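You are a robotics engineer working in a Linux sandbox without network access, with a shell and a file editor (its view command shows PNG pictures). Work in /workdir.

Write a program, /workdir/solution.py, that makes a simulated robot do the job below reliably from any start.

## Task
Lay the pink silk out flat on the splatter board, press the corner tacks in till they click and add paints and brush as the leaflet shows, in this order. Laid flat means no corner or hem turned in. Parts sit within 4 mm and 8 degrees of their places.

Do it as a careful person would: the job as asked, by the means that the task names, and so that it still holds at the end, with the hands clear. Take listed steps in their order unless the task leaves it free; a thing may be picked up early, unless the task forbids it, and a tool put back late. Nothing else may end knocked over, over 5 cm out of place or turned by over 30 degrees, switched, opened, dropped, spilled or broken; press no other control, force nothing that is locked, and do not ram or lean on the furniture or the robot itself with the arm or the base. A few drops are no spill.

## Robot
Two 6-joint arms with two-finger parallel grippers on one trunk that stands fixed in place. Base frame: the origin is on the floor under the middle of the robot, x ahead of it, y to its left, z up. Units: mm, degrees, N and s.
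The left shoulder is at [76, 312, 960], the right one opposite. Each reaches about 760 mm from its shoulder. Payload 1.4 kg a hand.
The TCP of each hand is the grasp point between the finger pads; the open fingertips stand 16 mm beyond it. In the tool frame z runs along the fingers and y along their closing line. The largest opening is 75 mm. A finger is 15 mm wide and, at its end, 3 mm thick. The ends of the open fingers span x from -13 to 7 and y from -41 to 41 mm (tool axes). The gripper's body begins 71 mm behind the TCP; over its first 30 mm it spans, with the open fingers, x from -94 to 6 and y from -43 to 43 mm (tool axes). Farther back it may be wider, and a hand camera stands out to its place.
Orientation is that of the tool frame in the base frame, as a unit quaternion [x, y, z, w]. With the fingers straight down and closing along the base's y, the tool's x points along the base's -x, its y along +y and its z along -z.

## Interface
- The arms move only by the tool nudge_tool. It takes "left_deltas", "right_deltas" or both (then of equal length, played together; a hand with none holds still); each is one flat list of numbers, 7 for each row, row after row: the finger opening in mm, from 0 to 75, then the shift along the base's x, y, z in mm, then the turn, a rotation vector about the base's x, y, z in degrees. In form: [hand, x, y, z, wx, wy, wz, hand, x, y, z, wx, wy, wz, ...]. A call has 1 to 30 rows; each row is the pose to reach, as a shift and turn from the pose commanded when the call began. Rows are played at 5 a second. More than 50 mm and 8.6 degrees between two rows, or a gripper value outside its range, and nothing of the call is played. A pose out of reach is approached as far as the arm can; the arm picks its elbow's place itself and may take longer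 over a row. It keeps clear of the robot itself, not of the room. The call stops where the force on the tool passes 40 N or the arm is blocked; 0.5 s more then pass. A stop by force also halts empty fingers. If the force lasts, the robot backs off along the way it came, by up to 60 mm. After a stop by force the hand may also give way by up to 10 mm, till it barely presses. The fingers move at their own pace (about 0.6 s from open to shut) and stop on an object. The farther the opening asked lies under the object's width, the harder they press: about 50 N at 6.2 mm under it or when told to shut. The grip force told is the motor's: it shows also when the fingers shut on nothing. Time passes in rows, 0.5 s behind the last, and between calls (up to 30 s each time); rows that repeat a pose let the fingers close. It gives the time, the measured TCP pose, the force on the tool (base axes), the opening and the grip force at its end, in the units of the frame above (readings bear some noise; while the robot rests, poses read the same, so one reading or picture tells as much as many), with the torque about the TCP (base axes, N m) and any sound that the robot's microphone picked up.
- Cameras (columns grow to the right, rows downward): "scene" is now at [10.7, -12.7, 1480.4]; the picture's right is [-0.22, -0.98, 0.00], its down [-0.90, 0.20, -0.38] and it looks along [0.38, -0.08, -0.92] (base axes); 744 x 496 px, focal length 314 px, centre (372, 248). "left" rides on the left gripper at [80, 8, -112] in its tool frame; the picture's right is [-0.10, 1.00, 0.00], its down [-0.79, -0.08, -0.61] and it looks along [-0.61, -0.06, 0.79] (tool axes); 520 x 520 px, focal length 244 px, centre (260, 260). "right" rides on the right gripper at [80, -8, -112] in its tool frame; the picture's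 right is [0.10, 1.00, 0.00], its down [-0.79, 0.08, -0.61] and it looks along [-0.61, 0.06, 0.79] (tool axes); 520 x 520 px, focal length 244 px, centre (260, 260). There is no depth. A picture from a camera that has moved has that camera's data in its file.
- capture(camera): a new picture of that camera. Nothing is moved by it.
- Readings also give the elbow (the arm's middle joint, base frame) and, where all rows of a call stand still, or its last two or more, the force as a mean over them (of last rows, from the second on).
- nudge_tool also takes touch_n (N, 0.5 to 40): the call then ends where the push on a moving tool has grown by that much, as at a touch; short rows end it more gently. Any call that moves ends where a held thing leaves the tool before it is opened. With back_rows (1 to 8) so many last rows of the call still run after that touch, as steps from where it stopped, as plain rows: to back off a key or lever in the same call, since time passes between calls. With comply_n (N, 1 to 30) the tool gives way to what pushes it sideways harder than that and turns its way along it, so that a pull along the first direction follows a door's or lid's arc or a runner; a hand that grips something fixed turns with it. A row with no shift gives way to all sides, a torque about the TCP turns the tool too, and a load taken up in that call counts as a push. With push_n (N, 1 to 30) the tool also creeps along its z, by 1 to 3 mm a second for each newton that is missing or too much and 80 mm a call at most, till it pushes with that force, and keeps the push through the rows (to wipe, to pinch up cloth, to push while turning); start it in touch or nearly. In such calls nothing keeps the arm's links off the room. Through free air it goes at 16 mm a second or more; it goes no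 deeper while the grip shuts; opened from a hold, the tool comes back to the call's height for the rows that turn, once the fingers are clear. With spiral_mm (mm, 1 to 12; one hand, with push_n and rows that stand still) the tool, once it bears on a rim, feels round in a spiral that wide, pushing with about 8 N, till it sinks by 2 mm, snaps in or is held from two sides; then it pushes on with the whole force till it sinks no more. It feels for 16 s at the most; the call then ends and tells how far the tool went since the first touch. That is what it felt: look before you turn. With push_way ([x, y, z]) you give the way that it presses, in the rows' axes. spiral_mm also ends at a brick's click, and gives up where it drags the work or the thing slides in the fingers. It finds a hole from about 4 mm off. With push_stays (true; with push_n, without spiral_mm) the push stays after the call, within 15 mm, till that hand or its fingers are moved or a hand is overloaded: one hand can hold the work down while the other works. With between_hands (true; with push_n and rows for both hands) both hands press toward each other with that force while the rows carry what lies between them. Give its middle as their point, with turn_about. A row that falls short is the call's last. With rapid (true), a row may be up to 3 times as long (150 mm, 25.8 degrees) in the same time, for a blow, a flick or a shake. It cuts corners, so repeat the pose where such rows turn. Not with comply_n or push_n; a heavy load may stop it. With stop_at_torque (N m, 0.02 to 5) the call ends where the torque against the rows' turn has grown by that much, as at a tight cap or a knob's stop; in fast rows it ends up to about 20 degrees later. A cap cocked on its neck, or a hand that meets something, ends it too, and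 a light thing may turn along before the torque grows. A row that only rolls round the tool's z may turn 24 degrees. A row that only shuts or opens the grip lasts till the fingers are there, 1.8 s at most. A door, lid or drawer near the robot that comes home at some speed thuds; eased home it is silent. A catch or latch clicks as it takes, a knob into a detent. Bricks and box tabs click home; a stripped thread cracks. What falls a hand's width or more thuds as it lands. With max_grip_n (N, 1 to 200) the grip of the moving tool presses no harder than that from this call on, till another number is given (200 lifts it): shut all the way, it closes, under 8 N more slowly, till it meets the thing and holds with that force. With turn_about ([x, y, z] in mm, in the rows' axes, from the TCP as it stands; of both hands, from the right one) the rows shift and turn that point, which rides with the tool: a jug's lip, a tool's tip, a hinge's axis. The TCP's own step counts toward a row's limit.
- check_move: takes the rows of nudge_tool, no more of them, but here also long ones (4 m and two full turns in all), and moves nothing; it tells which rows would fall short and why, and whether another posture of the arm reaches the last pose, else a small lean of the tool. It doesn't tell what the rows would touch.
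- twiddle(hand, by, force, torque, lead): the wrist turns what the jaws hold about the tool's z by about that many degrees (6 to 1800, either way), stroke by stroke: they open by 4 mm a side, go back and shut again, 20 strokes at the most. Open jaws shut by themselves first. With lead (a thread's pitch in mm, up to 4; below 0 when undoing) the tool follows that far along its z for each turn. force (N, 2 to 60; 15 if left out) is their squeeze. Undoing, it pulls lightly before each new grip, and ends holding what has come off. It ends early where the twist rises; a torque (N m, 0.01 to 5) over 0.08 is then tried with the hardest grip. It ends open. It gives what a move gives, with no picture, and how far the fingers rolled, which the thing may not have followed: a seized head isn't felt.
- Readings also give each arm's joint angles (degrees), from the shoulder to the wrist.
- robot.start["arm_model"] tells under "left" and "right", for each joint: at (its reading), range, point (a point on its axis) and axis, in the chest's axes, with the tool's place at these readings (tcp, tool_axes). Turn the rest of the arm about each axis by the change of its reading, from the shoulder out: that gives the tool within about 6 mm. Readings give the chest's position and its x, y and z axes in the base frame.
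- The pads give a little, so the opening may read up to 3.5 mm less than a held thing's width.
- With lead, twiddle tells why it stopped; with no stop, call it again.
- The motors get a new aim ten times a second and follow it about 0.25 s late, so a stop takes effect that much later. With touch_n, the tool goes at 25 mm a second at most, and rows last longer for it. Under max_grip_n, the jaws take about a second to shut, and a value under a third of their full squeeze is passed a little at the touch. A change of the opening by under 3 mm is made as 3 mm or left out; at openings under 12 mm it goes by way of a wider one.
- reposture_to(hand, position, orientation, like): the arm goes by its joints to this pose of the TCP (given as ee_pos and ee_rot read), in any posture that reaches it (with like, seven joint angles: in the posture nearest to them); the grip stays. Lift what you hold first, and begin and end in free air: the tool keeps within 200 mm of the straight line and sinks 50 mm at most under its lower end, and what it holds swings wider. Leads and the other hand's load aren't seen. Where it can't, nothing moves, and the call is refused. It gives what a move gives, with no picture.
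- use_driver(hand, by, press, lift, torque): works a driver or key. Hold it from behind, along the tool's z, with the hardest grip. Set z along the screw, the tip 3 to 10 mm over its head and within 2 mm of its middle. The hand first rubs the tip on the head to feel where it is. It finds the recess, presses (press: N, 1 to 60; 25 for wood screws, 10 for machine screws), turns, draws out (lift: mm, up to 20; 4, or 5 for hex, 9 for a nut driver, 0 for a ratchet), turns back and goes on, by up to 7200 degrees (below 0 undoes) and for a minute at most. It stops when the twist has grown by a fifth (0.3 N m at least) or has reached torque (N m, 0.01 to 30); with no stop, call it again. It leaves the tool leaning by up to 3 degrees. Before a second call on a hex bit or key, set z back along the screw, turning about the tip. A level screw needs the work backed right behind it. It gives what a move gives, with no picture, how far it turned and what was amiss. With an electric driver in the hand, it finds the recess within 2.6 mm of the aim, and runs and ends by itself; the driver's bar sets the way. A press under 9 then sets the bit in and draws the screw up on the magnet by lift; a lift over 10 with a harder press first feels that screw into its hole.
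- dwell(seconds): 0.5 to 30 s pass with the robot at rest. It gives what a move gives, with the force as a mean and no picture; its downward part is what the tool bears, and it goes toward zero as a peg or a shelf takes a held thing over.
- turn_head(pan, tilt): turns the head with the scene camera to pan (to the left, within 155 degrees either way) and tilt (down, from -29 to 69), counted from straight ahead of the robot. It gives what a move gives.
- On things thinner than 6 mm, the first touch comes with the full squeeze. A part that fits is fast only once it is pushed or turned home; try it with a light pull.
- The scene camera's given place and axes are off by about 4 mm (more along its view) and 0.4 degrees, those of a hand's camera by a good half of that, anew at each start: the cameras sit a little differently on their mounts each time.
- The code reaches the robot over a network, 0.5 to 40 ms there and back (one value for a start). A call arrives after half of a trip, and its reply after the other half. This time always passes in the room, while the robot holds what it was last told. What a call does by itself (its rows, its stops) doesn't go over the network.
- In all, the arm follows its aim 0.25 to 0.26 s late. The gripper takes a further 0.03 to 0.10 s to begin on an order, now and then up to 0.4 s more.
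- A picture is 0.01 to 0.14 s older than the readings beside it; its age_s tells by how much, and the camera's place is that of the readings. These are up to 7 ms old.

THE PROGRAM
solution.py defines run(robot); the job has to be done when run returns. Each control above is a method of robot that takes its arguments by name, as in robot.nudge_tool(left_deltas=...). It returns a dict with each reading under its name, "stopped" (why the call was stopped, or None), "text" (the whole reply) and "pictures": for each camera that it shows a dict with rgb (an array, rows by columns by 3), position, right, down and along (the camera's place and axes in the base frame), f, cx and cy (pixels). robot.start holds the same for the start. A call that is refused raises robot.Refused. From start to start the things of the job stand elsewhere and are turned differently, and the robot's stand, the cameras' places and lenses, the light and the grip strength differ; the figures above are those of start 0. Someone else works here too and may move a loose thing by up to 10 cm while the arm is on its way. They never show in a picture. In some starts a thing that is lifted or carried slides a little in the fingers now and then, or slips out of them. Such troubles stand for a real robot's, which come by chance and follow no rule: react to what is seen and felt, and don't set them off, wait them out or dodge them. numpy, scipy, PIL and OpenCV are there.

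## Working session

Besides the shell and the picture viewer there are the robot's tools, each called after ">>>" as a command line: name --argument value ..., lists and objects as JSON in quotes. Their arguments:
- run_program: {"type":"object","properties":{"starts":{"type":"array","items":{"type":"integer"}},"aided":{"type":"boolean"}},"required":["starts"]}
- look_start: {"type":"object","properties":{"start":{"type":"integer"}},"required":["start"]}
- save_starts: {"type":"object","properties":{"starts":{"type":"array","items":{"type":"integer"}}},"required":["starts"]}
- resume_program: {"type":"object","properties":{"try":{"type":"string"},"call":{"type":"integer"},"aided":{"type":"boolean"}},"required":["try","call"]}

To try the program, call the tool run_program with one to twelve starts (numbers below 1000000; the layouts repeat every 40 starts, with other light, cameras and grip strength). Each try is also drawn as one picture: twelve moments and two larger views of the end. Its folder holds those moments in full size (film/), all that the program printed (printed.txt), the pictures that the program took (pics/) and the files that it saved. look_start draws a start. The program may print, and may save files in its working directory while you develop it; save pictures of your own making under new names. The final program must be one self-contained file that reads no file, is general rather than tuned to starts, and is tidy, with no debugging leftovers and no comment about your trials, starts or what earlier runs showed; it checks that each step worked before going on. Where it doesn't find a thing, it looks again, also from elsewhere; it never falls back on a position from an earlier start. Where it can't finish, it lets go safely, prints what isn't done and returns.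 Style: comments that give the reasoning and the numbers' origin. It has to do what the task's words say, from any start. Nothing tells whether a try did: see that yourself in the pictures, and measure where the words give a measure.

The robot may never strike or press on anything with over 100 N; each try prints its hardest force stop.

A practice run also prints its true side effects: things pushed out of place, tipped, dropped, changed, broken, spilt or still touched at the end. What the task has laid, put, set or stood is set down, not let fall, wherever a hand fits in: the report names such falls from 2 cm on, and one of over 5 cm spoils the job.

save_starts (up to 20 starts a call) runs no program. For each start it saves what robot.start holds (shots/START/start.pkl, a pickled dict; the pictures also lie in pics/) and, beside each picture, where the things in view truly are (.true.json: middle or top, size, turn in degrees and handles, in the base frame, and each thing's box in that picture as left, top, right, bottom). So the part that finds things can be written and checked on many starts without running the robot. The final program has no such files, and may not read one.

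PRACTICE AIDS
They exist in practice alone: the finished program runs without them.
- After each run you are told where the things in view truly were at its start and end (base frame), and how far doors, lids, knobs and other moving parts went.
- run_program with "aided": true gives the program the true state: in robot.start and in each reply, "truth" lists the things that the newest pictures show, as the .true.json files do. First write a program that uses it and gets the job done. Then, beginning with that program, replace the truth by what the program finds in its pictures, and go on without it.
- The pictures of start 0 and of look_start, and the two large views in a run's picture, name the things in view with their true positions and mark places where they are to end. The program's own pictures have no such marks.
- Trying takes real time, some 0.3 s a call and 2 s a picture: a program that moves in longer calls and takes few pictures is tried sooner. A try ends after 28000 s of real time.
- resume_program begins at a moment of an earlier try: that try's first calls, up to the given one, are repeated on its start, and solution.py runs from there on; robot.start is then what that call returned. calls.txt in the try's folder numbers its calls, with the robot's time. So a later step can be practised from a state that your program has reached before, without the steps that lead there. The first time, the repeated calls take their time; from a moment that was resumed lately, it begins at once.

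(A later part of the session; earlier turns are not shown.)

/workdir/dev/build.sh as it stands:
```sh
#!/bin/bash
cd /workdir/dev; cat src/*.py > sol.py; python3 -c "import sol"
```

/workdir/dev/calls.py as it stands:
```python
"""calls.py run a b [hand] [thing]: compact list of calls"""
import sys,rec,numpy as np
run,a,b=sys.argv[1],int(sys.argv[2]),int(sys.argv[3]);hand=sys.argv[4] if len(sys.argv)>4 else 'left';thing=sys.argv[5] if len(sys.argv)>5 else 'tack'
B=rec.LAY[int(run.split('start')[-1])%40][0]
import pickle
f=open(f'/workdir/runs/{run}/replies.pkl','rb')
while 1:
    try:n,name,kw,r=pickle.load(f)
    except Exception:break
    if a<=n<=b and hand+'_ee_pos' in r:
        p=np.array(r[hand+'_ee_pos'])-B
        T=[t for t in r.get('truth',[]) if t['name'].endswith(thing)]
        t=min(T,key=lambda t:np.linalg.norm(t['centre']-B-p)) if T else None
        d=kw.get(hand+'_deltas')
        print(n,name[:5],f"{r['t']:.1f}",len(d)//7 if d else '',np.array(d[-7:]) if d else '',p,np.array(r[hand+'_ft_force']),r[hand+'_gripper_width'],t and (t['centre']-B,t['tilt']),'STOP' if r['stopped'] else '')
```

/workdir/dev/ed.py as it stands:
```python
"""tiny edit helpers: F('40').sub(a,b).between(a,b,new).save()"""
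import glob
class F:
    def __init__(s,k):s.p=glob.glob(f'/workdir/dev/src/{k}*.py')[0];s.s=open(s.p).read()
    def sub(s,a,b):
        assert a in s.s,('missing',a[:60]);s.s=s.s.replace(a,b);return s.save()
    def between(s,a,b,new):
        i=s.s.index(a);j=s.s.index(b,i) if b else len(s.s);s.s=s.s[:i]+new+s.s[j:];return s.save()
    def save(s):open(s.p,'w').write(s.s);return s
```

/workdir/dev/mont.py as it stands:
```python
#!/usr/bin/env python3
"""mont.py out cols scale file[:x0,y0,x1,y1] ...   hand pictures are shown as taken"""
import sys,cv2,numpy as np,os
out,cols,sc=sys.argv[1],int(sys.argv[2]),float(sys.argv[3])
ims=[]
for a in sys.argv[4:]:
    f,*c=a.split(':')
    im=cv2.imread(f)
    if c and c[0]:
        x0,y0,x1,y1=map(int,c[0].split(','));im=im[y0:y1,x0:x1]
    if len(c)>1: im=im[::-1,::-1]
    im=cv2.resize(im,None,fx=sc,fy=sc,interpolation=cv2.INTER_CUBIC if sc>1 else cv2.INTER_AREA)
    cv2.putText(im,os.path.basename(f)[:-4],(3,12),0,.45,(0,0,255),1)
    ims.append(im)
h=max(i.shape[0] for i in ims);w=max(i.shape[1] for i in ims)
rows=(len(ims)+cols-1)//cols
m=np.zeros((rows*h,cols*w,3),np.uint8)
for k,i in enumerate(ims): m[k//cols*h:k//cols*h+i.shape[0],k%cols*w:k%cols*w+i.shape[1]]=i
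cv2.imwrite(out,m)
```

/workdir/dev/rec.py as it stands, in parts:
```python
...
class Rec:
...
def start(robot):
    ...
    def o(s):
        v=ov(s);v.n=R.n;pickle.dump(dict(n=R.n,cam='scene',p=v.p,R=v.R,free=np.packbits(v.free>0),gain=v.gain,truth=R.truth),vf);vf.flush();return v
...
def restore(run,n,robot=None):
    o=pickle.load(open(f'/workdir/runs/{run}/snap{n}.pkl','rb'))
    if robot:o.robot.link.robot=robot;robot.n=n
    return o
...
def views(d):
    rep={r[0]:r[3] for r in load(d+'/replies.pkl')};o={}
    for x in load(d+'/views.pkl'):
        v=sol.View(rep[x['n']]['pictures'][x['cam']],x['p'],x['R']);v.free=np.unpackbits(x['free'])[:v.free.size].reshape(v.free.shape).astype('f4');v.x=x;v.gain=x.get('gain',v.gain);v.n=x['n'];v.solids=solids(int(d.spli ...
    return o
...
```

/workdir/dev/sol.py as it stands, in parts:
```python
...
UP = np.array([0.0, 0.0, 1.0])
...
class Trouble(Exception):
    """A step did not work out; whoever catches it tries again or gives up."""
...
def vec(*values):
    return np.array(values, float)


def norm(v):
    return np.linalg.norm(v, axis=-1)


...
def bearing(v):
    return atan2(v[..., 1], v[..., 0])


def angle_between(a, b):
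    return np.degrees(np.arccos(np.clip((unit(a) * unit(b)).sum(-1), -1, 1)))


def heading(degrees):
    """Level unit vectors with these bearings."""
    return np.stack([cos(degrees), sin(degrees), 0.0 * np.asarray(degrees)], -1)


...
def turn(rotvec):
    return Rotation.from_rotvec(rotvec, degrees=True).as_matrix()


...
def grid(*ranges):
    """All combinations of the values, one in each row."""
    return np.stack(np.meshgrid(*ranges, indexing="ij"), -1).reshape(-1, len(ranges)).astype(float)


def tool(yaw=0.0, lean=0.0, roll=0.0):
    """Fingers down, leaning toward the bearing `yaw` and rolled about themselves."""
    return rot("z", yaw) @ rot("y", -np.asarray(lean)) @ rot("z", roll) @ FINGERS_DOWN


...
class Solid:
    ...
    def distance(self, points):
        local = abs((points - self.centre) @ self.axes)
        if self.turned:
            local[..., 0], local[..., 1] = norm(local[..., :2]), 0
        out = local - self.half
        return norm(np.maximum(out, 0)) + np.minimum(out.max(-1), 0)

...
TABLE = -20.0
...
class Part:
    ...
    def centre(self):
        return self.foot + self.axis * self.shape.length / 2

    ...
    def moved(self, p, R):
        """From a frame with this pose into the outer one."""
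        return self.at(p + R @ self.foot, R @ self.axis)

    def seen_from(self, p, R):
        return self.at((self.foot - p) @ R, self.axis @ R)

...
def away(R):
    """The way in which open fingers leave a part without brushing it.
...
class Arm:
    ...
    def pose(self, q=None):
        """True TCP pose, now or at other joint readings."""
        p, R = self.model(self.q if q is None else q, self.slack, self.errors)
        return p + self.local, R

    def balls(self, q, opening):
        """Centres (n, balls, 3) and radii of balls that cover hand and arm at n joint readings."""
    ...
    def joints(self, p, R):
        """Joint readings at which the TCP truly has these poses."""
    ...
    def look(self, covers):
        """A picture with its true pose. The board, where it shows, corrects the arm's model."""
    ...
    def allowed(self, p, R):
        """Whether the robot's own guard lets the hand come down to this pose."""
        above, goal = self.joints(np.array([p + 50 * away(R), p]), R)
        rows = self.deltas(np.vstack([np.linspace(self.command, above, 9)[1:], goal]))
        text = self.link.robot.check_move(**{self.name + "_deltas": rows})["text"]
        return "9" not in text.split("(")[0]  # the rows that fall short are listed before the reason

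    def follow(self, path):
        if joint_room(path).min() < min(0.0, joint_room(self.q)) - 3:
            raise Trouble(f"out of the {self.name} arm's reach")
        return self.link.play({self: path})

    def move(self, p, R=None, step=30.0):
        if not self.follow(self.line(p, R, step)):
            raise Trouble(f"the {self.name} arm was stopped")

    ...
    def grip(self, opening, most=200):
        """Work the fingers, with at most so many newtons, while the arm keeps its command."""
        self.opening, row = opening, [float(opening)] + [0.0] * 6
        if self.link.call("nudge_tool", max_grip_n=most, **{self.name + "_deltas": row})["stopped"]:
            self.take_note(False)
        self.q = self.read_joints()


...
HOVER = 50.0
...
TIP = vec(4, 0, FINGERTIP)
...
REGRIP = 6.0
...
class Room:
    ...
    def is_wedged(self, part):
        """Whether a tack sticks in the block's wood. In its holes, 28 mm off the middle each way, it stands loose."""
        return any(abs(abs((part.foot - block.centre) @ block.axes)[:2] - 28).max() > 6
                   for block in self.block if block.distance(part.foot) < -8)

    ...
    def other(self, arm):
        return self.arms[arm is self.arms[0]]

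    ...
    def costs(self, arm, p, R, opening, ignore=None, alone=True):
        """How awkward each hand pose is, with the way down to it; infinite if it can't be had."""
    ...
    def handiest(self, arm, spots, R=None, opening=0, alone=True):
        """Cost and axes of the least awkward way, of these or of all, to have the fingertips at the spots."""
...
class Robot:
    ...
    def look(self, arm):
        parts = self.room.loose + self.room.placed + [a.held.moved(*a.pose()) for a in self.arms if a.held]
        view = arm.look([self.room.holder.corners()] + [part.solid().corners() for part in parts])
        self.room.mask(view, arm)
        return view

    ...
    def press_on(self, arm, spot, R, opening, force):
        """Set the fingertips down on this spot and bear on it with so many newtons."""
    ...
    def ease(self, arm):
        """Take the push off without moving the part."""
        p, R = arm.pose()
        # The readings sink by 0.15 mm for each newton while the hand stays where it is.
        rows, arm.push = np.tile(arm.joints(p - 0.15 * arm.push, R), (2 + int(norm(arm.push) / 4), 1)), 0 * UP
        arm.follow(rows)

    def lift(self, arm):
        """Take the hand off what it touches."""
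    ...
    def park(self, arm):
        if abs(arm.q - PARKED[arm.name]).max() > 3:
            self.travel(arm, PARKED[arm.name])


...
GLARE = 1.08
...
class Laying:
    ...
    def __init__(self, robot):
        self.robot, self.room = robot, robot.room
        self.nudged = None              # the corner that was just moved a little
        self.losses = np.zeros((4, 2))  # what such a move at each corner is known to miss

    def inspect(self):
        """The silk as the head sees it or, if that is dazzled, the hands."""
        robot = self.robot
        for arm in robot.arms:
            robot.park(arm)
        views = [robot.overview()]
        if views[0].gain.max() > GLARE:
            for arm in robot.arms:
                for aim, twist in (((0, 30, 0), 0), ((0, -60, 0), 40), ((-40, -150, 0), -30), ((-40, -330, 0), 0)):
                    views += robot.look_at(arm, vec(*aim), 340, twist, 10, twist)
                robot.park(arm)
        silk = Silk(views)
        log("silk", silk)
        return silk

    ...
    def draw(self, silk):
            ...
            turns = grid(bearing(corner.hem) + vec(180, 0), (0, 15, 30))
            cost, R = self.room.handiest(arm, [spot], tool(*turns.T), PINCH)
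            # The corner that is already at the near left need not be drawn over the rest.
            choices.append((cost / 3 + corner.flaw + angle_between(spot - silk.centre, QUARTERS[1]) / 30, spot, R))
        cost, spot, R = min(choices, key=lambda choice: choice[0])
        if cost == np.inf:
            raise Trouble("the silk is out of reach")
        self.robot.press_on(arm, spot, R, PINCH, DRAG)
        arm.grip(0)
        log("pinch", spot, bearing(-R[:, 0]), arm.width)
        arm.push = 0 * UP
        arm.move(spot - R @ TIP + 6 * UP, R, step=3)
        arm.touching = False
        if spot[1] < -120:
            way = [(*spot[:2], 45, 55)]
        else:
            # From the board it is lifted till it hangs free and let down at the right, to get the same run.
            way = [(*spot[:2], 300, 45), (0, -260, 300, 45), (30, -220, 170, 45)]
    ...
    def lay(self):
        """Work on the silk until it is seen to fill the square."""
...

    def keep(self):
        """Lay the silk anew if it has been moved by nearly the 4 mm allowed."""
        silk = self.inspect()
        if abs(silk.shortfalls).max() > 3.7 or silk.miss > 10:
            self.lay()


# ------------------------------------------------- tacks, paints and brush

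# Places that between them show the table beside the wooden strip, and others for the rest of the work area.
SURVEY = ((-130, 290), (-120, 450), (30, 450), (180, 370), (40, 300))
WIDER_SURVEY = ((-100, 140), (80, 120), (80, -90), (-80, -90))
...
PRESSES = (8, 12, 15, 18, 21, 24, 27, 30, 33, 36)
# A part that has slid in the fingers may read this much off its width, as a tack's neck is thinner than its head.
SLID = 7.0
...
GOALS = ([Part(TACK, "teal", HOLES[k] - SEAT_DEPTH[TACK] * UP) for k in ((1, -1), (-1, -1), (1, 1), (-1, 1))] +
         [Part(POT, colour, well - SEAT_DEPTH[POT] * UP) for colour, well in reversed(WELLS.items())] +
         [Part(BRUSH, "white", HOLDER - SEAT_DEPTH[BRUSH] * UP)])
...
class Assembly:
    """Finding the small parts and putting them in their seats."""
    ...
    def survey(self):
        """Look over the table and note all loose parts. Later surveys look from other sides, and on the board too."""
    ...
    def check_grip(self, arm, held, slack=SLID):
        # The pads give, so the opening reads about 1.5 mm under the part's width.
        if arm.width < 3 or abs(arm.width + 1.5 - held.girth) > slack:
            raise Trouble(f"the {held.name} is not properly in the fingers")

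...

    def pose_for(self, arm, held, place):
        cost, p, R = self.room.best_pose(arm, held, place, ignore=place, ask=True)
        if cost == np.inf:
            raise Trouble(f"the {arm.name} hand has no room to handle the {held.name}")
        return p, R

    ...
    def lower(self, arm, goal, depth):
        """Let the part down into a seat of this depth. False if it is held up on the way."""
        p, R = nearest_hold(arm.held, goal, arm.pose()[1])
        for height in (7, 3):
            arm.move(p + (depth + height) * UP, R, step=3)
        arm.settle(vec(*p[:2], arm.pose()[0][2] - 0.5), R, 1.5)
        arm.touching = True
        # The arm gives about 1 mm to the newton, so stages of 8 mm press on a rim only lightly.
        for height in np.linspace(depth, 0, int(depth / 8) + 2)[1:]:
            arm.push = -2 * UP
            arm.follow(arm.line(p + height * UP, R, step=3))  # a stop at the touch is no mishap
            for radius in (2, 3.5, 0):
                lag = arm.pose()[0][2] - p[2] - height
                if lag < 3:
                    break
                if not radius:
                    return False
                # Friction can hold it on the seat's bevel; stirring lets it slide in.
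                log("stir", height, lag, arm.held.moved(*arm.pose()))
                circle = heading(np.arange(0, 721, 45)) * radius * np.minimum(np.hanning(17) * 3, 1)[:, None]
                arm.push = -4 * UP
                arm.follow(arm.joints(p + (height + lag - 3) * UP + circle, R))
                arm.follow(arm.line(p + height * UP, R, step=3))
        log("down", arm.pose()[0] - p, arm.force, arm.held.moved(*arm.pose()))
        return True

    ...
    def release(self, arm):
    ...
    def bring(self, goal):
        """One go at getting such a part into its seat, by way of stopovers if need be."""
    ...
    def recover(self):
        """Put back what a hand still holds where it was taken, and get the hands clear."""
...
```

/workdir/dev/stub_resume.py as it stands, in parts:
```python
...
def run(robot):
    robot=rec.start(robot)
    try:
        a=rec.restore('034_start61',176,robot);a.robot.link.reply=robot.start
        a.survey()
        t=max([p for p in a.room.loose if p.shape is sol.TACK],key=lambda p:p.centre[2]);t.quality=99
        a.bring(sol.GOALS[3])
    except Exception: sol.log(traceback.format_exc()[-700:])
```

```bash
cd /workdir; grep -v found runs/036*/out.txt | cut -c1-220; python3 dev/calls.py 036_start61 198 226 right tack | cut -c1-200;  python3 dev/calls.py 036_start61 198 226 left block | cut -c1-200
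```

```text
[191 314s] examined 2 <tack [-111.2  317.2    4.7] tilt 0@100 q0.87 err [-0.2 -0.8  0.7] t0> [-0.   0.   0.1]
[191 314s] plan 4.83 right 35.0 [-131.   95.    9.] [0. 0. 1.]
[198 330s] before pick <tack [-110.3  320.5    4.4] tilt 0@40 q0.91 err [0.7 2.5 0.4] t0> [ 0.8  3.3 -0.2]
[203 333s] before pick <tack [-109.   321.3    4.4] tilt 0@41 q0.98 err [2.  3.3 0.4] t0> [1.2 0.8 0. ]
[208 338s] gripped 15.6 [ 1.3 -0.1  0.2] <tack [-109.   321.3    4.4] tilt 0@41 q99.00 err [ 1.   4.3 -0.6] t0>
[208 338s] hold block [-110.2  375.    -2. ] 21.81 59.0 [-26.8  13.2   4.9]
  [222] stopped in row 2 (right hand): the held thing left the tool; the commanded pose is now the measured one stopped in row 2 (right hand): the held thing left the tool; the commanded pose is now the measured one
[225 363s] Traceback (most recent call last):
  File "solution.py", line 9, in run
    a.bring(sol.GOALS[3])
    ~~~~~~~^^^^^^^^^^^^^^
  File "/workdir/dev/sol.py", line 2043, in bring
    self.pick(arm, part, held)
    ~~~~~~~~~^^^^^^^^^^^^^^^^^
  File "/workdir/dev/sol.py", line 1922, in pick
    self.check_grip(arm, arm.held)
    ~~~~~~~~~~~~~~~^^^^^^^^^^^^^^^
  File "/workdir/dev/sol.py", line 1883, in check_grip
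    raise Trouble(f"the {held.name} is not properly in the fingers")
sol.Trouble: the tack is not properly in the fingers

199 nudge 330.9 1 [ 35.6  -0.2   3.9 -30.9   0.7   0.5  -0.5] [-111.   319.7   54.8] [-0.6 -1.5  1. ] 36.0 (array([-111.,  318.,    4.]), 0) 
200 nudge 331.6 1 [35.6  4.3 -0.9 -0.3 -0.1  0.2 -0.4] [-109.9  317.5   48.8] [-1.8 -2.4  0.4] 36.0 (array([-111.,  318.,    4.]), 0) 
201 nudge 332.3 1 [35.6  3.1  3.3 14.5  1.1 -1.1  0.6] [-107.4  319.2   52.8] [ 0.2  1.9 -0.9] 36.0 (array([-111.,  318.,    4.]), 0) 
202 nudge 333.0 1 [35.6 -6.1 -1.2 -4.5 -0.8  0.3 -0.2] [-110.5  318.6   51.2] [ 1.4  2.  -0.2] 36.0 (array([-111.,  318.,    4.]), 0) 
204 nudge 334.3 3 [ 35.6  -0.4   1.1 -32.6  -0.7   0.4   0.1] [-109.3  322.3   28.9] [-1.5 -4.8  0.8] 36.0 (array([-111.,  318.,    4.]), 0) 
205 nudge 335.1 1 [35.6  1.2  1.6 11.9  1.  -0.5 -0. ] [-109.1  319.1   25.7] [ 3.   5.6 -0.8] 36.0 (array([-111.,  318.,    4.]), 0) 
206 nudge 335.8 1 [35.6  2.9  2.1  8.3  0.6 -0.3 -0.2] [-108.7  318.9   28.7] [-0.9 -1.2 -0.3] 36.0 (array([-111.,  318.,    4.]), 0) 
207 nudge 336.6 1 [35.6  3.4  1.9  2.9  0.7 -0.4 -0.2] [-107.5  320.1   30.4] [ 0.1 -0.2 -1.3] 36.0 (array([-111.,  318.,    4.]), 0) 
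208 nudge 337.5 1 [0. 0. 0. 0. 0. 0. 0.] [-106.2  320.5   31.3] [-0.5 -0.6  0.4] 15.6 (array([-110.,  317.,    5.]), 0) 
209 nudge 343.5   [-107.7  319.    33.3] [-0.7 -0.8  1.2] 15.9 (array([-113.,  315.,    7.]), 4) 
211 nudge 344.7   [-107.7  318.8   33.7] [ 0.9  2.1 -2.6] 15.6 (array([-112.,  315.,    7.]), 3) 
212 nudge 345.4   [-107.9  318.6   33.8] [ 2.1  1.7 -2.7] 15.6 (array([-112.,  314.,    8.]), 3) 
213 nudge 346.6   [-107.4  316.7   32.6] [-0.4  0.4 -1.5] 15.6 (array([-112.,  312.,    6.]), 2) 
214 nudge 347.3 1 [ 0.  -0.8 -1.4  3.7 -0.2  0.4  0.4] [-106.2  315.8   32.9] [ 2.2  3.2 -2.8] 15.3 (array([-111.,  312.,    6.]), 2) 
215 nudge 348.2 2 [ 0.  -5.4  5.7  5.9  0.6 -0.   1.1] [-109.2  317.3   33. ] [-0.2 -3.4 -5.3] 15.3 (array([-111.,  312.,    6.]), 2) 
216 nudge 349.1 2 [ 0.  -0.6  3.1  9.5  0.8 -0.   0.4] [-108.9  317.8   33.7] [ 0.4 -2.1 -7.2] 15.3 (array([-111.,  312.,    7.]), 2) 
217 nudge 350.3 3 [ 0.  -2.2  0.3  8.1  0.9  0.2 -0. ] [-109.1  317.3   34.6] [ 3.9  4.  -6.7] 15.3 (array([-111.,  312.,    6.]), 2) 
218 nudge 351.4 3 [ 0.   1.2  3.3 18.9  1.  -0.7  0.4] [-108.9  317.5   35.3] [ 2.5  2.7 -9.2] 15.3 (array([-112.,  312.,    7.]), 2) 
219 nudge 352.8 4 [ 0.  -0.3  0.7 18.6  0.7 -0.3  0.1] [-112.6  315.2   38.7] [  3.2   6.2 -12.4] 15.3 (array([-116.,  309.,   10.]), 3) 
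220 nudge 354.2 4 [ 0.   4.3  1.7 21.7  1.8 -0.4 -0.8] [-114.2  314.6   54.9] [-0.1 -0.7 -8.4] 15.6 (array([-118.,  306.,   26.]), 14) 
221 nudge 355.1 2 [ 0.   6.   1.1 26.4  1.3 -1.5 -0.6] [-104.6  333.3  138.1] [ 0.6  1.3 -0.1] 15.0 (array([-107.,  321.,  112.]), 40) 
222 nudge 355.7   [-104.8  335.   138.9] [-0.4  0.7 -0.1] 0.0 (array([-26., 287.,  12.]), 5) STOP
223 nudge 356.9   [-105.3  333.7  137.1] [ 0.2 -0.2  0.6] 0.0 (array([-27., 285.,   8.]), 3) 
224 nudge 357.8   [-105.3  333.7  137.1] [-0.1 -0.2 -0.6] 0.0 (array([-27., 285.,   8.]), 3) 
225 nudge 363.1   [-105.3  333.8  137.2] [ 0.4  0.6 -0.7] 0.0 (array([-27., 285.,   8.]), 3) 
199 nudge 330.9   [-248.7  595.6  238.8] [ 0.7 -0.7 -0.8] 74.7 (array([-95., 350., -11.]), 0) 
200 nudge 331.6   [-248.7  595.7  238.8] [ 0.3  0.1 -0.3] 74.7 (array([-95., 350., -11.]), 0) 
201 nudge 332.3   [-248.7  595.7  238.9] [ 0.9 -0.3 -0.9] 74.7 (array([-95., 350., -11.]), 0) 
202 nudge 333.0   [-248.7  595.7  238.9] [ 0.7 -0.2 -1. ] 74.7 (array([-95., 350., -11.]), 0) 
204 nudge 334.3   [-248.7  595.7  239. ] [ 0.6  1.6 -1.5] 74.7 (array([-95., 350., -11.]), 0) 
205 nudge 335.1   [-248.7  595.8  239. ] [ 0.5 -0.2 -0.7] 74.7 (array([-95., 350., -11.]), 0) 
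206 nudge 335.8   [-248.7  595.8  239. ] [ 0.1  0.4 -0.5] 74.7 (array([-95., 350., -11.]), 0) 
207 nudge 336.6   [-248.7  595.8  239.1] [ 0.6  0.  -1.4] 74.7 (array([-95., 350., -11.]), 0) 
208 nudge 337.5   [-248.7  595.8  239.1] [ 0.9 -0.2 -0.2] 74.7 (array([-98., 351., -11.]), 0) 
209 nudge 343.5 24 [   0.   129.2 -214.  -187.3   -6.2  -63.  -110.4] [-117.8  383.9   55.1] [0.7 0.5 0.5] 0.0 (array([-104.,  349.,  -10.]), 0) 
211 nudge 344.7 3 [  0.    1.4   4.9 -39.8   0.1  -0.7   1. ] [-116.3  386.8   16.1] [-1.1 -0.9  0.9] 0.0 (array([-104.,  349.,  -10.]), 1) 
212 nudge 345.4 1 [ 0.   5.3  2.4 -2.2  0.1 -0.5 -0.1] [-114.4  387.6   12.6] [-1.  -1.  -0.1] 0.0 (array([-104.,  348.,  -10.]), 1) 
213 nudge 346.6 3 [  0.  -39.7   8.8 -40.1   7.1   9.8  -0.4] [-120.4  382.8    6.9] [ 0.5 -1.4 17.4] 0.0 (array([-103.,  347.,  -11.]), 0) 
214 nudge 347.3   [-120.5  382.1    6.9] [-0.3 -1.2 17.8] 0.0 (array([-103.,  346.,  -11.]), 0) 
215 nudge 348.2   [-120.5  382.1    6.9] [ 0.2 -1.8 18.5] 0.0 (array([-103.,  346.,  -11.]), 0) 
216 nudge 349.1   [-120.5  382.1    7. ] [ 0.3  0.7 18.8] 0.0 (array([-103.,  346.,  -11.]), 0) 
217 nudge 350.3   [-120.5  382.1    7. ] [ 0.8 -1.2 17.4] 0.0 (array([-103.,  346.,  -11.]), 0) 
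218 nudge 351.4   [-120.5  382.     7. ] [ 0.3 -0.5 20.4] 0.0 (array([-103.,  346.,  -11.]), 0) 
219 nudge 352.8   [-121.   381.3    7.9] [ 0.2 -0.5 20.3] 0.0 (array([-106.,  342.,   -9.]), 2) 
220 nudge 354.2   [-118.4  379.6   11.5] [ 0.4  1.6 19. ] 0.0 (array([-109.,  335.,    1.]), 13) 
221 nudge 355.1   [-131.   389.7   -8.9] [ 1.1  0.2 12.3] 0.0 (array([-97., 337.,  77.]), 40) 
222 nudge 355.7 7 [  0.   33.9 -13.8  42.   -9.   -9.8   1. ] [-131.5  389.    -7.4] [ 1.6 -1.1  1.3] 0.0 (array([-38., 320.,  -8.]), 2) STOP
223 nudge 356.9 3 [ 0.   4.9  1.4 19.4  0.1 -0.9  0. ] [-128.   388.9    9.6] [ 0.2 -0.8 -1.2] 0.0 (array([-38., 319., -11.]), 0) 
224 nudge 357.8 2 [ 0.   2.1 -2.  37.1 -0.4 -0.1 -0.3] [-127.1  388.4   44.8] [ 0.2  1.9 -1.3] 0.0 (array([-38., 319., -11.]), 0) 
225 nudge 363.1 24 [   0.  -126.   204.9  191.9    6.1   60.6  110.5] [-248.8  591.3  237.7] [-0.1  1.3  0. ] 0.0 (array([-38., 319., -11.]), 0) 
```

```bash
cd /workdir/dev && cat > ../solution.py <<'E'
import sys,traceback; sys.path.insert(0,'/workdir/dev')
import rec,sol
from sol import *
def run(robot):
    robot=rec.start(robot)
    try:
        a=rec.restore('034_start61',176,robot);a.robot.link.reply=robot.start
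        a.survey()
        t=max([p for p in a.room.loose if p.shape is sol.TACK],key=lambda p:p.centre[2]);t.quality=99
        def rep(s,arm):
            sol.log(s,arm.pose()[0],arm.force,[(t['name'][:6],t['centre'],t['tilt'],t['yaw']) for t in robot.truth if 'tack' in t['name'] and norm(vec(*t['centre'][:2])-(345,240))<60])
        old=sol.Assembly.hold_block
        def hb(other,part):
            arm=a.room.other(other);sol.log('snap',a);old(a,other,part);p,R=arm.pose();sol.log('snap',a);rep('start',arm)
            arm.touching=True
            for amp in (3,3,5,5,8,8,10,10,12,12):
                arm.push=6*UP;z=(arm.pose()[0]-p)*UP
                if z[2]>14:break
                T=turn(amp*heading(np.arange(0,721,30))*np.minimum(np.hanning(25)*3,1)[:,None])
                c=part.foot+9*UP
                arm.follow(arm.joints(c+z+T@(p-c),T@R));rep(amp,arm)
            raise Exception('done')
        sol.Assembly.hold_block=lambda s,o,p:hb(o,p)
        a.bring(sol.GOALS[3])
    except Exception: sol.log(traceback.format_exc()[-100:])
E
```

```text
(no output)
```

>>> resume_program --try "034_start61" --call 176 --aided true

```text
start 61: the program ran to its end; ended at 363 s after 39 calls; force stops 0; side effects: tack block is still touched; tack is still touched; picture: runs/037_start61/film.png
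truly, at the start (base frame, mm): pink silk middle [413.0, -391.0, 757.0], its own corners [[439.0, -329.0, 740.0], [452.0, -458.0, 740.0], [343.0, -490.0, 740.0], [347.0, -278.0, 742.0]], 43% lying open; splatter board top [450.0, -90.0, 760.0], turned -90.0 degrees; red paint pot middle [583.0, 418.0, 760.0], turned -154.0 degrees; blue paint pot middle [531.0, 310.0, 760.0], turned 72.0 degrees; black paint pot middle [639.0, 230.0, 760.0], turned 75.0 degrees; yellow paint pot middle [540.0, 203.0, 760.0], turned -36.0 degrees; white splatter brush middle [426.0, 367.0, 754.0], turned -92.0 degrees; silk tack middle [487.0, 428.0, 759.0], turned 33.0 degrees; silk tack middle [259.0, 208.0, 759.0], turned -156.0 degrees; silk tack middle [287.0, 362.0, 759.0], turned -44.0 degrees; silk tack middle [339.0, 228.0, 764.0], turned 70.0 degrees; brush rest middle [420.0, 368.0, 747.0], turned -92.0 degrees; tack block middle [355.0, 260.0, 749.0], turned -91.0 degrees
truly, at the end (base frame, mm): pink silk middle [451.0, -90.0, 760.0], its own corners [[574.0, 34.0, 760.0], [574.0, -214.0, 760.0], [326.0, -213.0, 760.0], [327.0, 34.0, 761.0]], 100% lying open; red paint pot middle [583.0, 418.0, 760.0], turned -154.0 degrees; blue paint pot middle [531.0, 310.0, 760.0], turned 72.0 degrees; black paint pot middle [639.0, 230.0, 760.0], turned 75.0 degrees; yellow paint pot middle [540.0, 203.0, 760.0], turned -36.0 degrees; white splatter brush middle [426.0, 367.0, 754.0], turned -92.0 degrees; silk tack middle [487.0, 428.0, 759.0], turned 33.0 degrees; silk tack middle [259.0, 208.0, 759.0], turned -156.0 degrees; silk tack middle [287.0, 362.0, 759.0], turned -44.0 degrees; silk tack middle [346.0, 221.0, 770.0], turned 82.0 degrees; tack block middle [356.0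, 255.0, 749.0], turned -78.0 degrees; brush rest middle [420.0, 368.0, 747.0], turned -92.0 degrees
```

```bash
cd /workdir; grep -v found runs/037*/out.txt | cut -c1-220 | tail -n +5; ls runs/037*/pics | tail -4; python3 dev/mont.py v/a.png 2 1.5 runs/037_start61/pics/$(ls runs/037*/pics | grep left.png | tail -1) runs/037_start61/film/$(ls runs/037*/film | grep png | tail -3 | head -1)
```

```text
[207 337s] gripped 15.6 [ 0.4 -0.1  1.5] <tack [-109.9  320.9    4.3] tilt 1@59 q99.00 err [ 1.1  1.9 -0.7] t0>
[207 337s] snap 
[207 337s] hold block [-96. 375.  -2.] 29.85 59.0 [-27.2  14.    4.8]
[212 346s] snap 
[212 346s] start [-110.8  317.9   28.2] [-1.1 -1.1  1.5] [('silk t', [339.0, 229.0, 766.0], 0, 82.0), ('tack b', [347.0, 264.0, 749.0], 0, -78.0)]
[213 352s] 3 [-109.5  313.    31.3] [-0.9 -4.5 -3.5] [('silk t', [342.0, 223.0, 767.0], 1, 82.0), ('tack b', [351.0, 258.0, 749.0], 0, -79.0)]
[214 357s] 3 [-107.3  311.8   36.2] [-2.1 -8.2 -2.4] [('silk t', [345.0, 222.0, 768.0], 1, 82.0), ('tack b', [354.0, 256.0, 749.0], 0, -78.0)]
[215 363s] 5 [-107.   311.7   44.2] [ 0.1 -0.2 -5.7] [('silk t', [346.0, 221.0, 770.0], 0, 82.0), ('tack b', [356.0, 255.0, 749.0], 0, -78.0)]
[215 363s]            ~~^^^^^
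  File "solution.py", line 22, in hb
    raise Exception('done')
Exception: done

237_right.json
237_right.png
245_left.json
245_left.png
```

View /workdir/v/a.png

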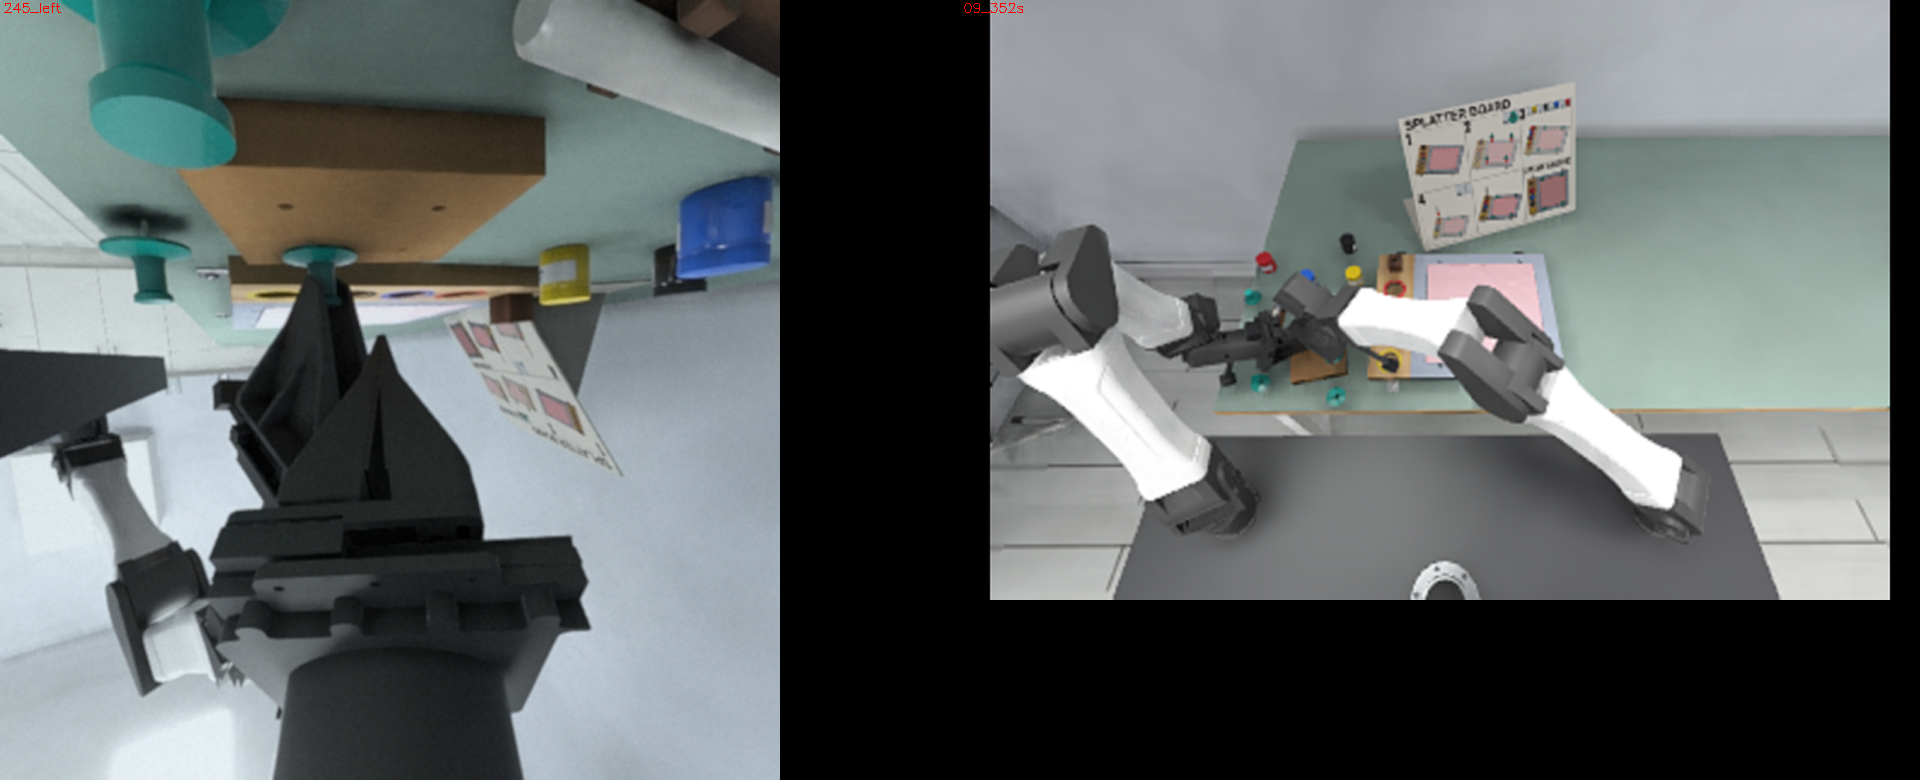

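```bash
cd /workdir/dev && cat > t_y.py <<'E'
import rec
from sol import *
a=rec.restore('037_start61',207);room=a.room;arm=a.robot.left;o=a.robot.right;part=a.taken[0];block=room.block[0]
print(part.foot,block.centre,block.half,bearing(block.axes[:,0]),o.pose()[1].round(2))
(oc,),os_=o.balls(o.q[None],o.width)
res=[]
for yaw,lean,roll,back in grid(np.arange(-180,180,10),np.arange(30,71,8),(0,180),(0,10,20)):
    R=tool(yaw,lean,roll);spot=vec(*part.foot[:2],-2)-back*heading(yaw)
    tips=spot+np.outer((-27,27),R[:,1])
    if block.distance(tips-9*UP).max()>-3:continue
    p=spot+8*UP-R@TIP;c=room.costs(arm,p[None],R[None],52)[0]
    if c<np.inf:
        cc,rr=arm.balls(arm.joints(p+np.outer((0,25,50),UP),R[None]),52)
        res.append((round(float((norm(cc[:,:,None]-oc)-rr[:,None]-os_).min())),round(c),int(yaw),int(lean),int(roll),int(back)))
print(sorted(res)[::-1][:30])
E
python3 t_y.py
```

```text
[-110.   320.8  -15.2] [-96. 348. -20.] [54. 57. 18.] 90.0 [[-0.3 -0.9  0.2]
 [-0.7  0.4  0.5]
 [-0.6  0.  -0.8]]
[(9, 176, -120, 46, 180, 20), (0, 168, -70, 62, 0, 20), (-2, 148, -80, 62, 0, 20), (-2, 140, -60, 62, 0, 20), (-3, 177, -130, 46, 180, 10), (-3, 137, -50, 62, 0, 20), (-7, 172, -80, 62, 0, 10), (-8, 176, -140, 46, 180, 10), (-8, 117, -120, 38, 180, 20), (-9, 174, -120, 46, 180, 0), (-9, 122, -110, 38, 180, 20), (-9, 118, -130, 38, 180, 20), (-10, 176, -130, 46, 180, 0), (-10, 120, -100, 38, 180, 20), (-10, 9, -90, 54, 0, 20), (-11, 176, -100, 46, 180, 0), (-11, 7, -80, 54, 0, 20), (-13, 136, -50, 62, 0, 10), (-14, 120, -140, 38, 180, 20), (-14, 95, -70, 54, 0, 20), (-15, 174, -140, 46, 180, 0), (-15, 116, -120, 38, 180, 10), (-16, 121, -110, 38, 180, 10), (-16, 120, -100, 38, 180, 10), (-16, 118, -130, 38, 180, 10), (-17, 121, -150, 38, 180, 20), (-17, 119, -140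, 38, 180, 10), (-17, 69, -50, 30, 180, 20), (-17, 10, -60, 54, 0, 20), (-18, 11, -50, 54, 0, 20)]
```

```bash
cd /workdir/dev && awk '$2>343 && $2<353' ../runs/037_start61/calls.txt; cat > ../solution.py <<'E'
import sys,traceback; sys.path.insert(0,'/workdir/dev')
import rec,sol
from sol import *
def run(robot):
    robot=rec.start(robot)
    try:
        a=rec.restore('037_start61',212,robot);a.robot.link.reply=robot.start
        def rep(s,arm):
            T=[(t['name'][:6],t['centre'],t['tilt'],t['yaw']) for t in robot.truth if 'tack' in t['name'] and norm(vec(*t['centre'][:2])-(345,240))<60]
            sol.log(s,arm.pose()[0],arm.force,arm.width,T);return T[0][1][2]
        arm=a.robot.right;p,R=arm.pose();arm.touching=True
        for F,r in ((4,0),(4,1),(4,2),(6,1),(6,2),(6,3),(8,1),(8,2),(8,3),(8,4),(9,2),(9,3),(9,4),(10,2),(10,3)):
            arm.push=F*UP;z=(arm.pose()[0]-p)*UP
            c=r*heading(np.arange(0,1081,45))*np.hanning(25)[:,None]
            arm.follow(arm.joints(p+z+c,R))
            if rep((F,r),arm)>779 or arm.width<5:break
        a.robot.look(arm);a.robot.look(a.robot.left)
    except Exception: sol.log(traceback.format_exc()[-300:])
E
```

```text
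210 344.1 s nudge_tool
211 344.8 s nudge_tool
212 345.9 s nudge_tool
213 351.6 s nudge_tool
```

>>> resume_program --try "037_start61" --call 212 --aided true

```text
start 61: the program ran to its end; ended at 387 s after 10 calls; force stops 0; side effects: none; picture: runs/038_start61/film.png
truly, at the start (base frame, mm): pink silk middle [413.0, -391.0, 757.0], its own corners [[439.0, -329.0, 740.0], [452.0, -458.0, 740.0], [343.0, -490.0, 740.0], [347.0, -278.0, 742.0]], 43% lying open; splatter board top [450.0, -90.0, 760.0], turned -90.0 degrees; red paint pot middle [583.0, 418.0, 760.0], turned -154.0 degrees; blue paint pot middle [531.0, 310.0, 760.0], turned 72.0 degrees; black paint pot middle [639.0, 230.0, 760.0], turned 75.0 degrees; yellow paint pot middle [540.0, 203.0, 760.0], turned -36.0 degrees; white splatter brush middle [426.0, 367.0, 754.0], turned -92.0 degrees; silk tack middle [487.0, 428.0, 759.0], turned 33.0 degrees; silk tack middle [259.0, 208.0, 759.0], turned -156.0 degrees; silk tack middle [287.0, 362.0, 759.0], turned -44.0 degrees; silk tack middle [339.0, 228.0, 764.0], turned 70.0 degrees; brush rest middle [420.0, 368.0, 747.0], turned -92.0 degrees; tack block middle [355.0, 260.0, 749.0], turned -91.0 degrees
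truly, at the end (base frame, mm): pink silk middle [451.0, -90.0, 760.0], its own corners [[574.0, 34.0, 760.0], [574.0, -214.0, 760.0], [326.0, -213.0, 760.0], [327.0, 34.0, 761.0]], 100% lying open; red paint pot middle [583.0, 418.0, 760.0], turned -154.0 degrees; blue paint pot middle [531.0, 310.0, 760.0], turned 72.0 degrees; black paint pot middle [639.0, 230.0, 760.0], turned 75.0 degrees; yellow paint pot middle [540.0, 203.0, 760.0], turned -36.0 degrees; white splatter brush middle [426.0, 367.0, 754.0], turned -92.0 degrees; silk tack middle [487.0, 428.0, 759.0], turned 33.0 degrees; silk tack middle [259.0, 208.0, 759.0], turned -156.0 degrees; silk tack middle [287.0, 362.0, 759.0], turned -44.0 degrees; silk tack middle [346.0, 218.0, 773.0], turned 85.0 degrees; tack block middle [355.0, 253.0, 749.0], turned -76.0 degrees; brush rest middle [420.0, 368.0, 747.0], turned -92.0 degrees
```

```bash
cd /workdir; cut -c1-220 runs/038*/out.txt
```

```text
[213 352s] (4, 0) [-111.6  314.9   29.5] [ 1.5 -0.5  1.6] 15.6 [('silk t', [339.0, 227.0, 766.0], 0, 83.0), ('tack b', [348.0, 261.0, 749.0], 0, -78.0)]
[214 357s] (4, 1) [-111.4  312.8   30.7] [ 0.4 -2.3 -2.2] 15.3 [('silk t', [340.0, 223.0, 767.0], 1, 82.0), ('tack b', [348.0, 258.0, 749.0], 0, -78.0)]
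[215 362s] (4, 2) [-110.7  310.2   31.8] [-1.5 -0.9 -0.1] 15.3 [('silk t', [342.0, 221.0, 767.0], 2, 82.0), ('tack b', [350.0, 255.0, 749.0], 0, -78.0)]
[216 368s] (6, 1) [-108.9  310.1   35.2] [ 1.3 -0.6 -3.7] 15.9 [('silk t', [343.0, 220.0, 768.0], 1, 82.0), ('tack b', [352.0, 254.0, 749.0], 0, -78.0)]
[217 374s] (6, 2) [-107.1  310.7   41.4] [ 1.5 -0.6 -9. ] 15.6 [('silk t', [346.0, 220.0, 770.0], 1, 82.0), ('tack b', [355.0, 254.0, 749.0], 0, -78.0)]
[218 379s] (6, 3) [-106.6  310.3   47.1] [-0.8 -4.5 -5.3] 15.0 [('silk t', [346.0, 218.0, 772.0], 0, 84.0), ('tack b', [355.0, 253.0, 749.0], 0, -76.0)]
[219 385s] (8, 1) [-105.5  311.2   49.9] [-2.3 -5.6 -7. ] 15.0 [('silk t', [346.0, 218.0, 773.0], 1, 85.0), ('tack b', [355.0, 253.0, 749.0], 0, -76.0)]
  [220] stopped in row 7 (right hand): the held thing left the tool; the commanded pose is now the measured one stopped in row 7 (right hand): the held thing left the tool; the commanded pose is now the measured one
[220 387s] (8, 2) [-94.2 340.3 108.3] [ 0.1  0.5 -0.8] 0.0 [('silk t', [346.0, 218.0, 773.0], 0, 85.0), ('tack b', [355.0, 253.0, 749.0], 0, -76.0)]
```

```bash
cd /workdir/dev && python3 - <<'E'
from ed import F
F('50').sub('''                   for block in self.block if block.distance(part.foot) < -8)''','''                   for block in self.block if part.axis[2] > 0.95 and block.distance(vec(*part.foot[:2], TABLE)) < -8)''')
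F('70').between("        arm.grip(0)\n        log(\"gripped\"","    def pose_for(",'''        wedged = room.is_wedged(part) and self.hold_block(room.other(arm), part)
        arm.grip(0)
        log("gripped", arm.width, arm.pose()[0] - p, part)
        self.check_grip(arm, held, 4.0)
        room.loose.remove(part)
        arm.held, self.taken = part.seen_from(*arm.pose()), (part, R)
        if wedged:
            self.work_loose(arm)
        else:
            # Straight up until a pin is out of its hole, or the brush out of its notches.
            arm.move(p + 16 * UP, R, step=6)
        arm.move(p + HOVER * away(R), R, step=15)
        self.check_grip(arm, arm.held)

    def hold_block(self, arm, part):
        """The light block would come up with a tack that sticks in it. True if this hand now holds it down."""
        (block,) = self.room.block
        spots = block.centre + grid(*[np.linspace(-0.75, 0.75, 7)] * 2, [1]) * block.half @ block.axes.T
        # Held between the tack and its own middle, the block does not tip.
        for spot in sorted(spots, key=lambda spot: norm(spot - (block.centre + part.foot) / 2)):
            cost, R = self.room.handiest(arm, [spot], alone=False)
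            if cost < 5 * REGRIP:
                log("hold block", spot, cost, angle_between(R[:, 2], -UP), (part.foot - block.centre) @ block.axes)
                self.robot.press_on(arm, spot, R, 0, HOLD_DOWN)
                return True
        return False

    def work_loose(self, arm):
        """Stir the held tack under a pull till the block lets it go, and take the other hand off that."""
        robot, (p, R), rise = self.robot, arm.pose(), 0.0
        arm.touching = True
        # The head creeps in the fingers as the pin does in the wood, so after 14 mm it is gripped anew.
        for _ in range(15):
            arm.push = PULL * UP
            arm.follow(arm.joints(p + rise * UP + 2.5 * STIRRING, R))
            rise = arm.pose()[0][2] - p[2]
            log("rise", rise, arm.force, arm.held.moved(*arm.pose()))
            if rise > 14:
                break
        robot.ease(arm)
        robot.lift(self.room.other(arm))
        robot.park(self.room.other(arm))
        arm.touching = False
        # Once the pin is out, the soft arm springs up by 25 mm or more.
        if rise < 25:
            self.release(arm)
            raise Trouble("the tack sticks in its block")

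''').sub('''                circle = heading(np.arange(0, 721, 45)) * radius * np.minimum(np.hanning(17) * 3, 1)[:, None]
''','').sub("(height + lag - 3) * UP + circle, R)","(height + lag - 3) * UP + radius * STIRRING, R)").sub('''# A part that has slid''','''# Newtons on the tack block and on a tack that is wedged in it. Half of the first would tip the block.
HOLD_DOWN, PULL = 24.0, 8.0
# Twice round a circle of 1 mm radius, from its middle and back there.
STIRRING = heading(np.arange(0, 721, 45)) * np.minimum(np.hanning(17) * 3, 1)[:, None]
# A part that has slid''')
F('60').sub('''        self.losses = np.zeros((4, 2))  # what such a move at each corner is known to miss
''','''        self.losses = np.zeros((4, 2))  # what such a move at each corner is known to miss
        self.doubtful = False           # whether the head's picture alone may mislead
''').sub('''        """The silk as the head sees it or, if that is dazzled, the hands."""''','''        """The silk as the head sees it or, if that is dazzled or in doubt, as the hands do too."""''').sub("        if views[0].gain.max() > GLARE:","        if self.doubtful or views[0].gain.max() > GLARE:").sub('''                return
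            try:
''','''                return
            # A bulge between well placed corners may be the lamp's glare on the board. 20 moves mostly do the job.
            if (placed or count > 20) and not self.doubtful:
                self.doubtful = True
                continue
            try:
''').between("    def keep(self):",None,'''    def keep(self):
        """Lay the silk anew if the head and the hands agree that it has been moved by nearly the 4 mm allowed."""
        for _ in range(2):
            silk = self.inspect()
            if abs(silk.shortfalls).max() < 3.7 and silk.miss < 10:
                return
            self.doubtful = True
        self.lay()


''')
E
./build.sh; cat > stub_resume.py <<'E'
import sys,traceback; sys.path.insert(0,'/workdir/dev')
import rec,sol
def run(robot):
    robot=rec.start(robot)
    try:
        a=rec.restore('034_start61',176,robot);a.robot.link.reply=robot.start
        for _ in range(5):
          try:
            a.recover();a.survey()
            t=max([p for p in a.room.loose if p.shape is sol.TACK],key=lambda p:p.centre[2]);t.quality=99
            a.bring(sol.GOALS[3]);break
          except sol.Trouble as t:sol.log('TROUBLE',t)
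    except Exception: sol.log(traceback.format_exc()[-700:])
E
cp stub_resume.py ../solution.py
```

```text
(no output)
```

>>> resume_program --try "034_start61" --call 176 --aided true

```text
start 61: the program ran to its end; ended at 767 s after 231 calls; force stops 0; side effects: none; picture: runs/039_start61/film.png
truly, at the start (base frame, mm): pink silk middle [413.0, -391.0, 757.0], its own corners [[439.0, -329.0, 740.0], [452.0, -458.0, 740.0], [343.0, -490.0, 740.0], [347.0, -278.0, 742.0]], 43% lying open; splatter board top [450.0, -90.0, 760.0], turned -90.0 degrees; red paint pot middle [583.0, 418.0, 760.0], turned -154.0 degrees; blue paint pot middle [531.0, 310.0, 760.0], turned 72.0 degrees; black paint pot middle [639.0, 230.0, 760.0], turned 75.0 degrees; yellow paint pot middle [540.0, 203.0, 760.0], turned -36.0 degrees; white splatter brush middle [426.0, 367.0, 754.0], turned -92.0 degrees; silk tack middle [487.0, 428.0, 759.0], turned 33.0 degrees; silk tack middle [259.0, 208.0, 759.0], turned -156.0 degrees; silk tack middle [287.0, 362.0, 759.0], turned -44.0 degrees; silk tack middle [339.0, 228.0, 764.0], turned 70.0 degrees; brush rest middle [420.0, 368.0, 747.0], turned -92.0 degrees; tack block middle [355.0, 260.0, 749.0], turned -91.0 degrees
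truly, at the end (base frame, mm): pink silk middle [451.0, -90.0, 760.0], its own corners [[574.0, 34.0, 760.0], [574.0, -214.0, 760.0], [326.0, -213.0, 760.0], [327.0, 34.0, 761.0]], 100% lying open; splatter board top [450.0, -90.0, 760.0], turned -90.0 degrees; red paint pot middle [583.0, 418.0, 760.0], turned -154.0 degrees; blue paint pot middle [531.0, 310.0, 760.0], turned 72.0 degrees; black paint pot middle [639.0, 230.0, 760.0], turned 75.0 degrees; yellow paint pot middle [540.0, 203.0, 760.0], turned -36.0 degrees; white splatter brush middle [426.0, 367.0, 754.0], turned -92.0 degrees; silk tack middle [487.0, 428.0, 759.0], turned 33.0 degrees; silk tack middle [259.0, 208.0, 759.0], turned -156.0 degrees; silk tack middle [287.0, 362.0, 759.0], turned -44.0 degrees; silk tack middle [319.0, 5.0, 768.0], turned 125.0 degrees; tack block middle [340.0, 242.0, 749.0], turned -60.0 degrees; brush rest middle [420.0, 368.0, 747.0], turned -92.0 degrees
```

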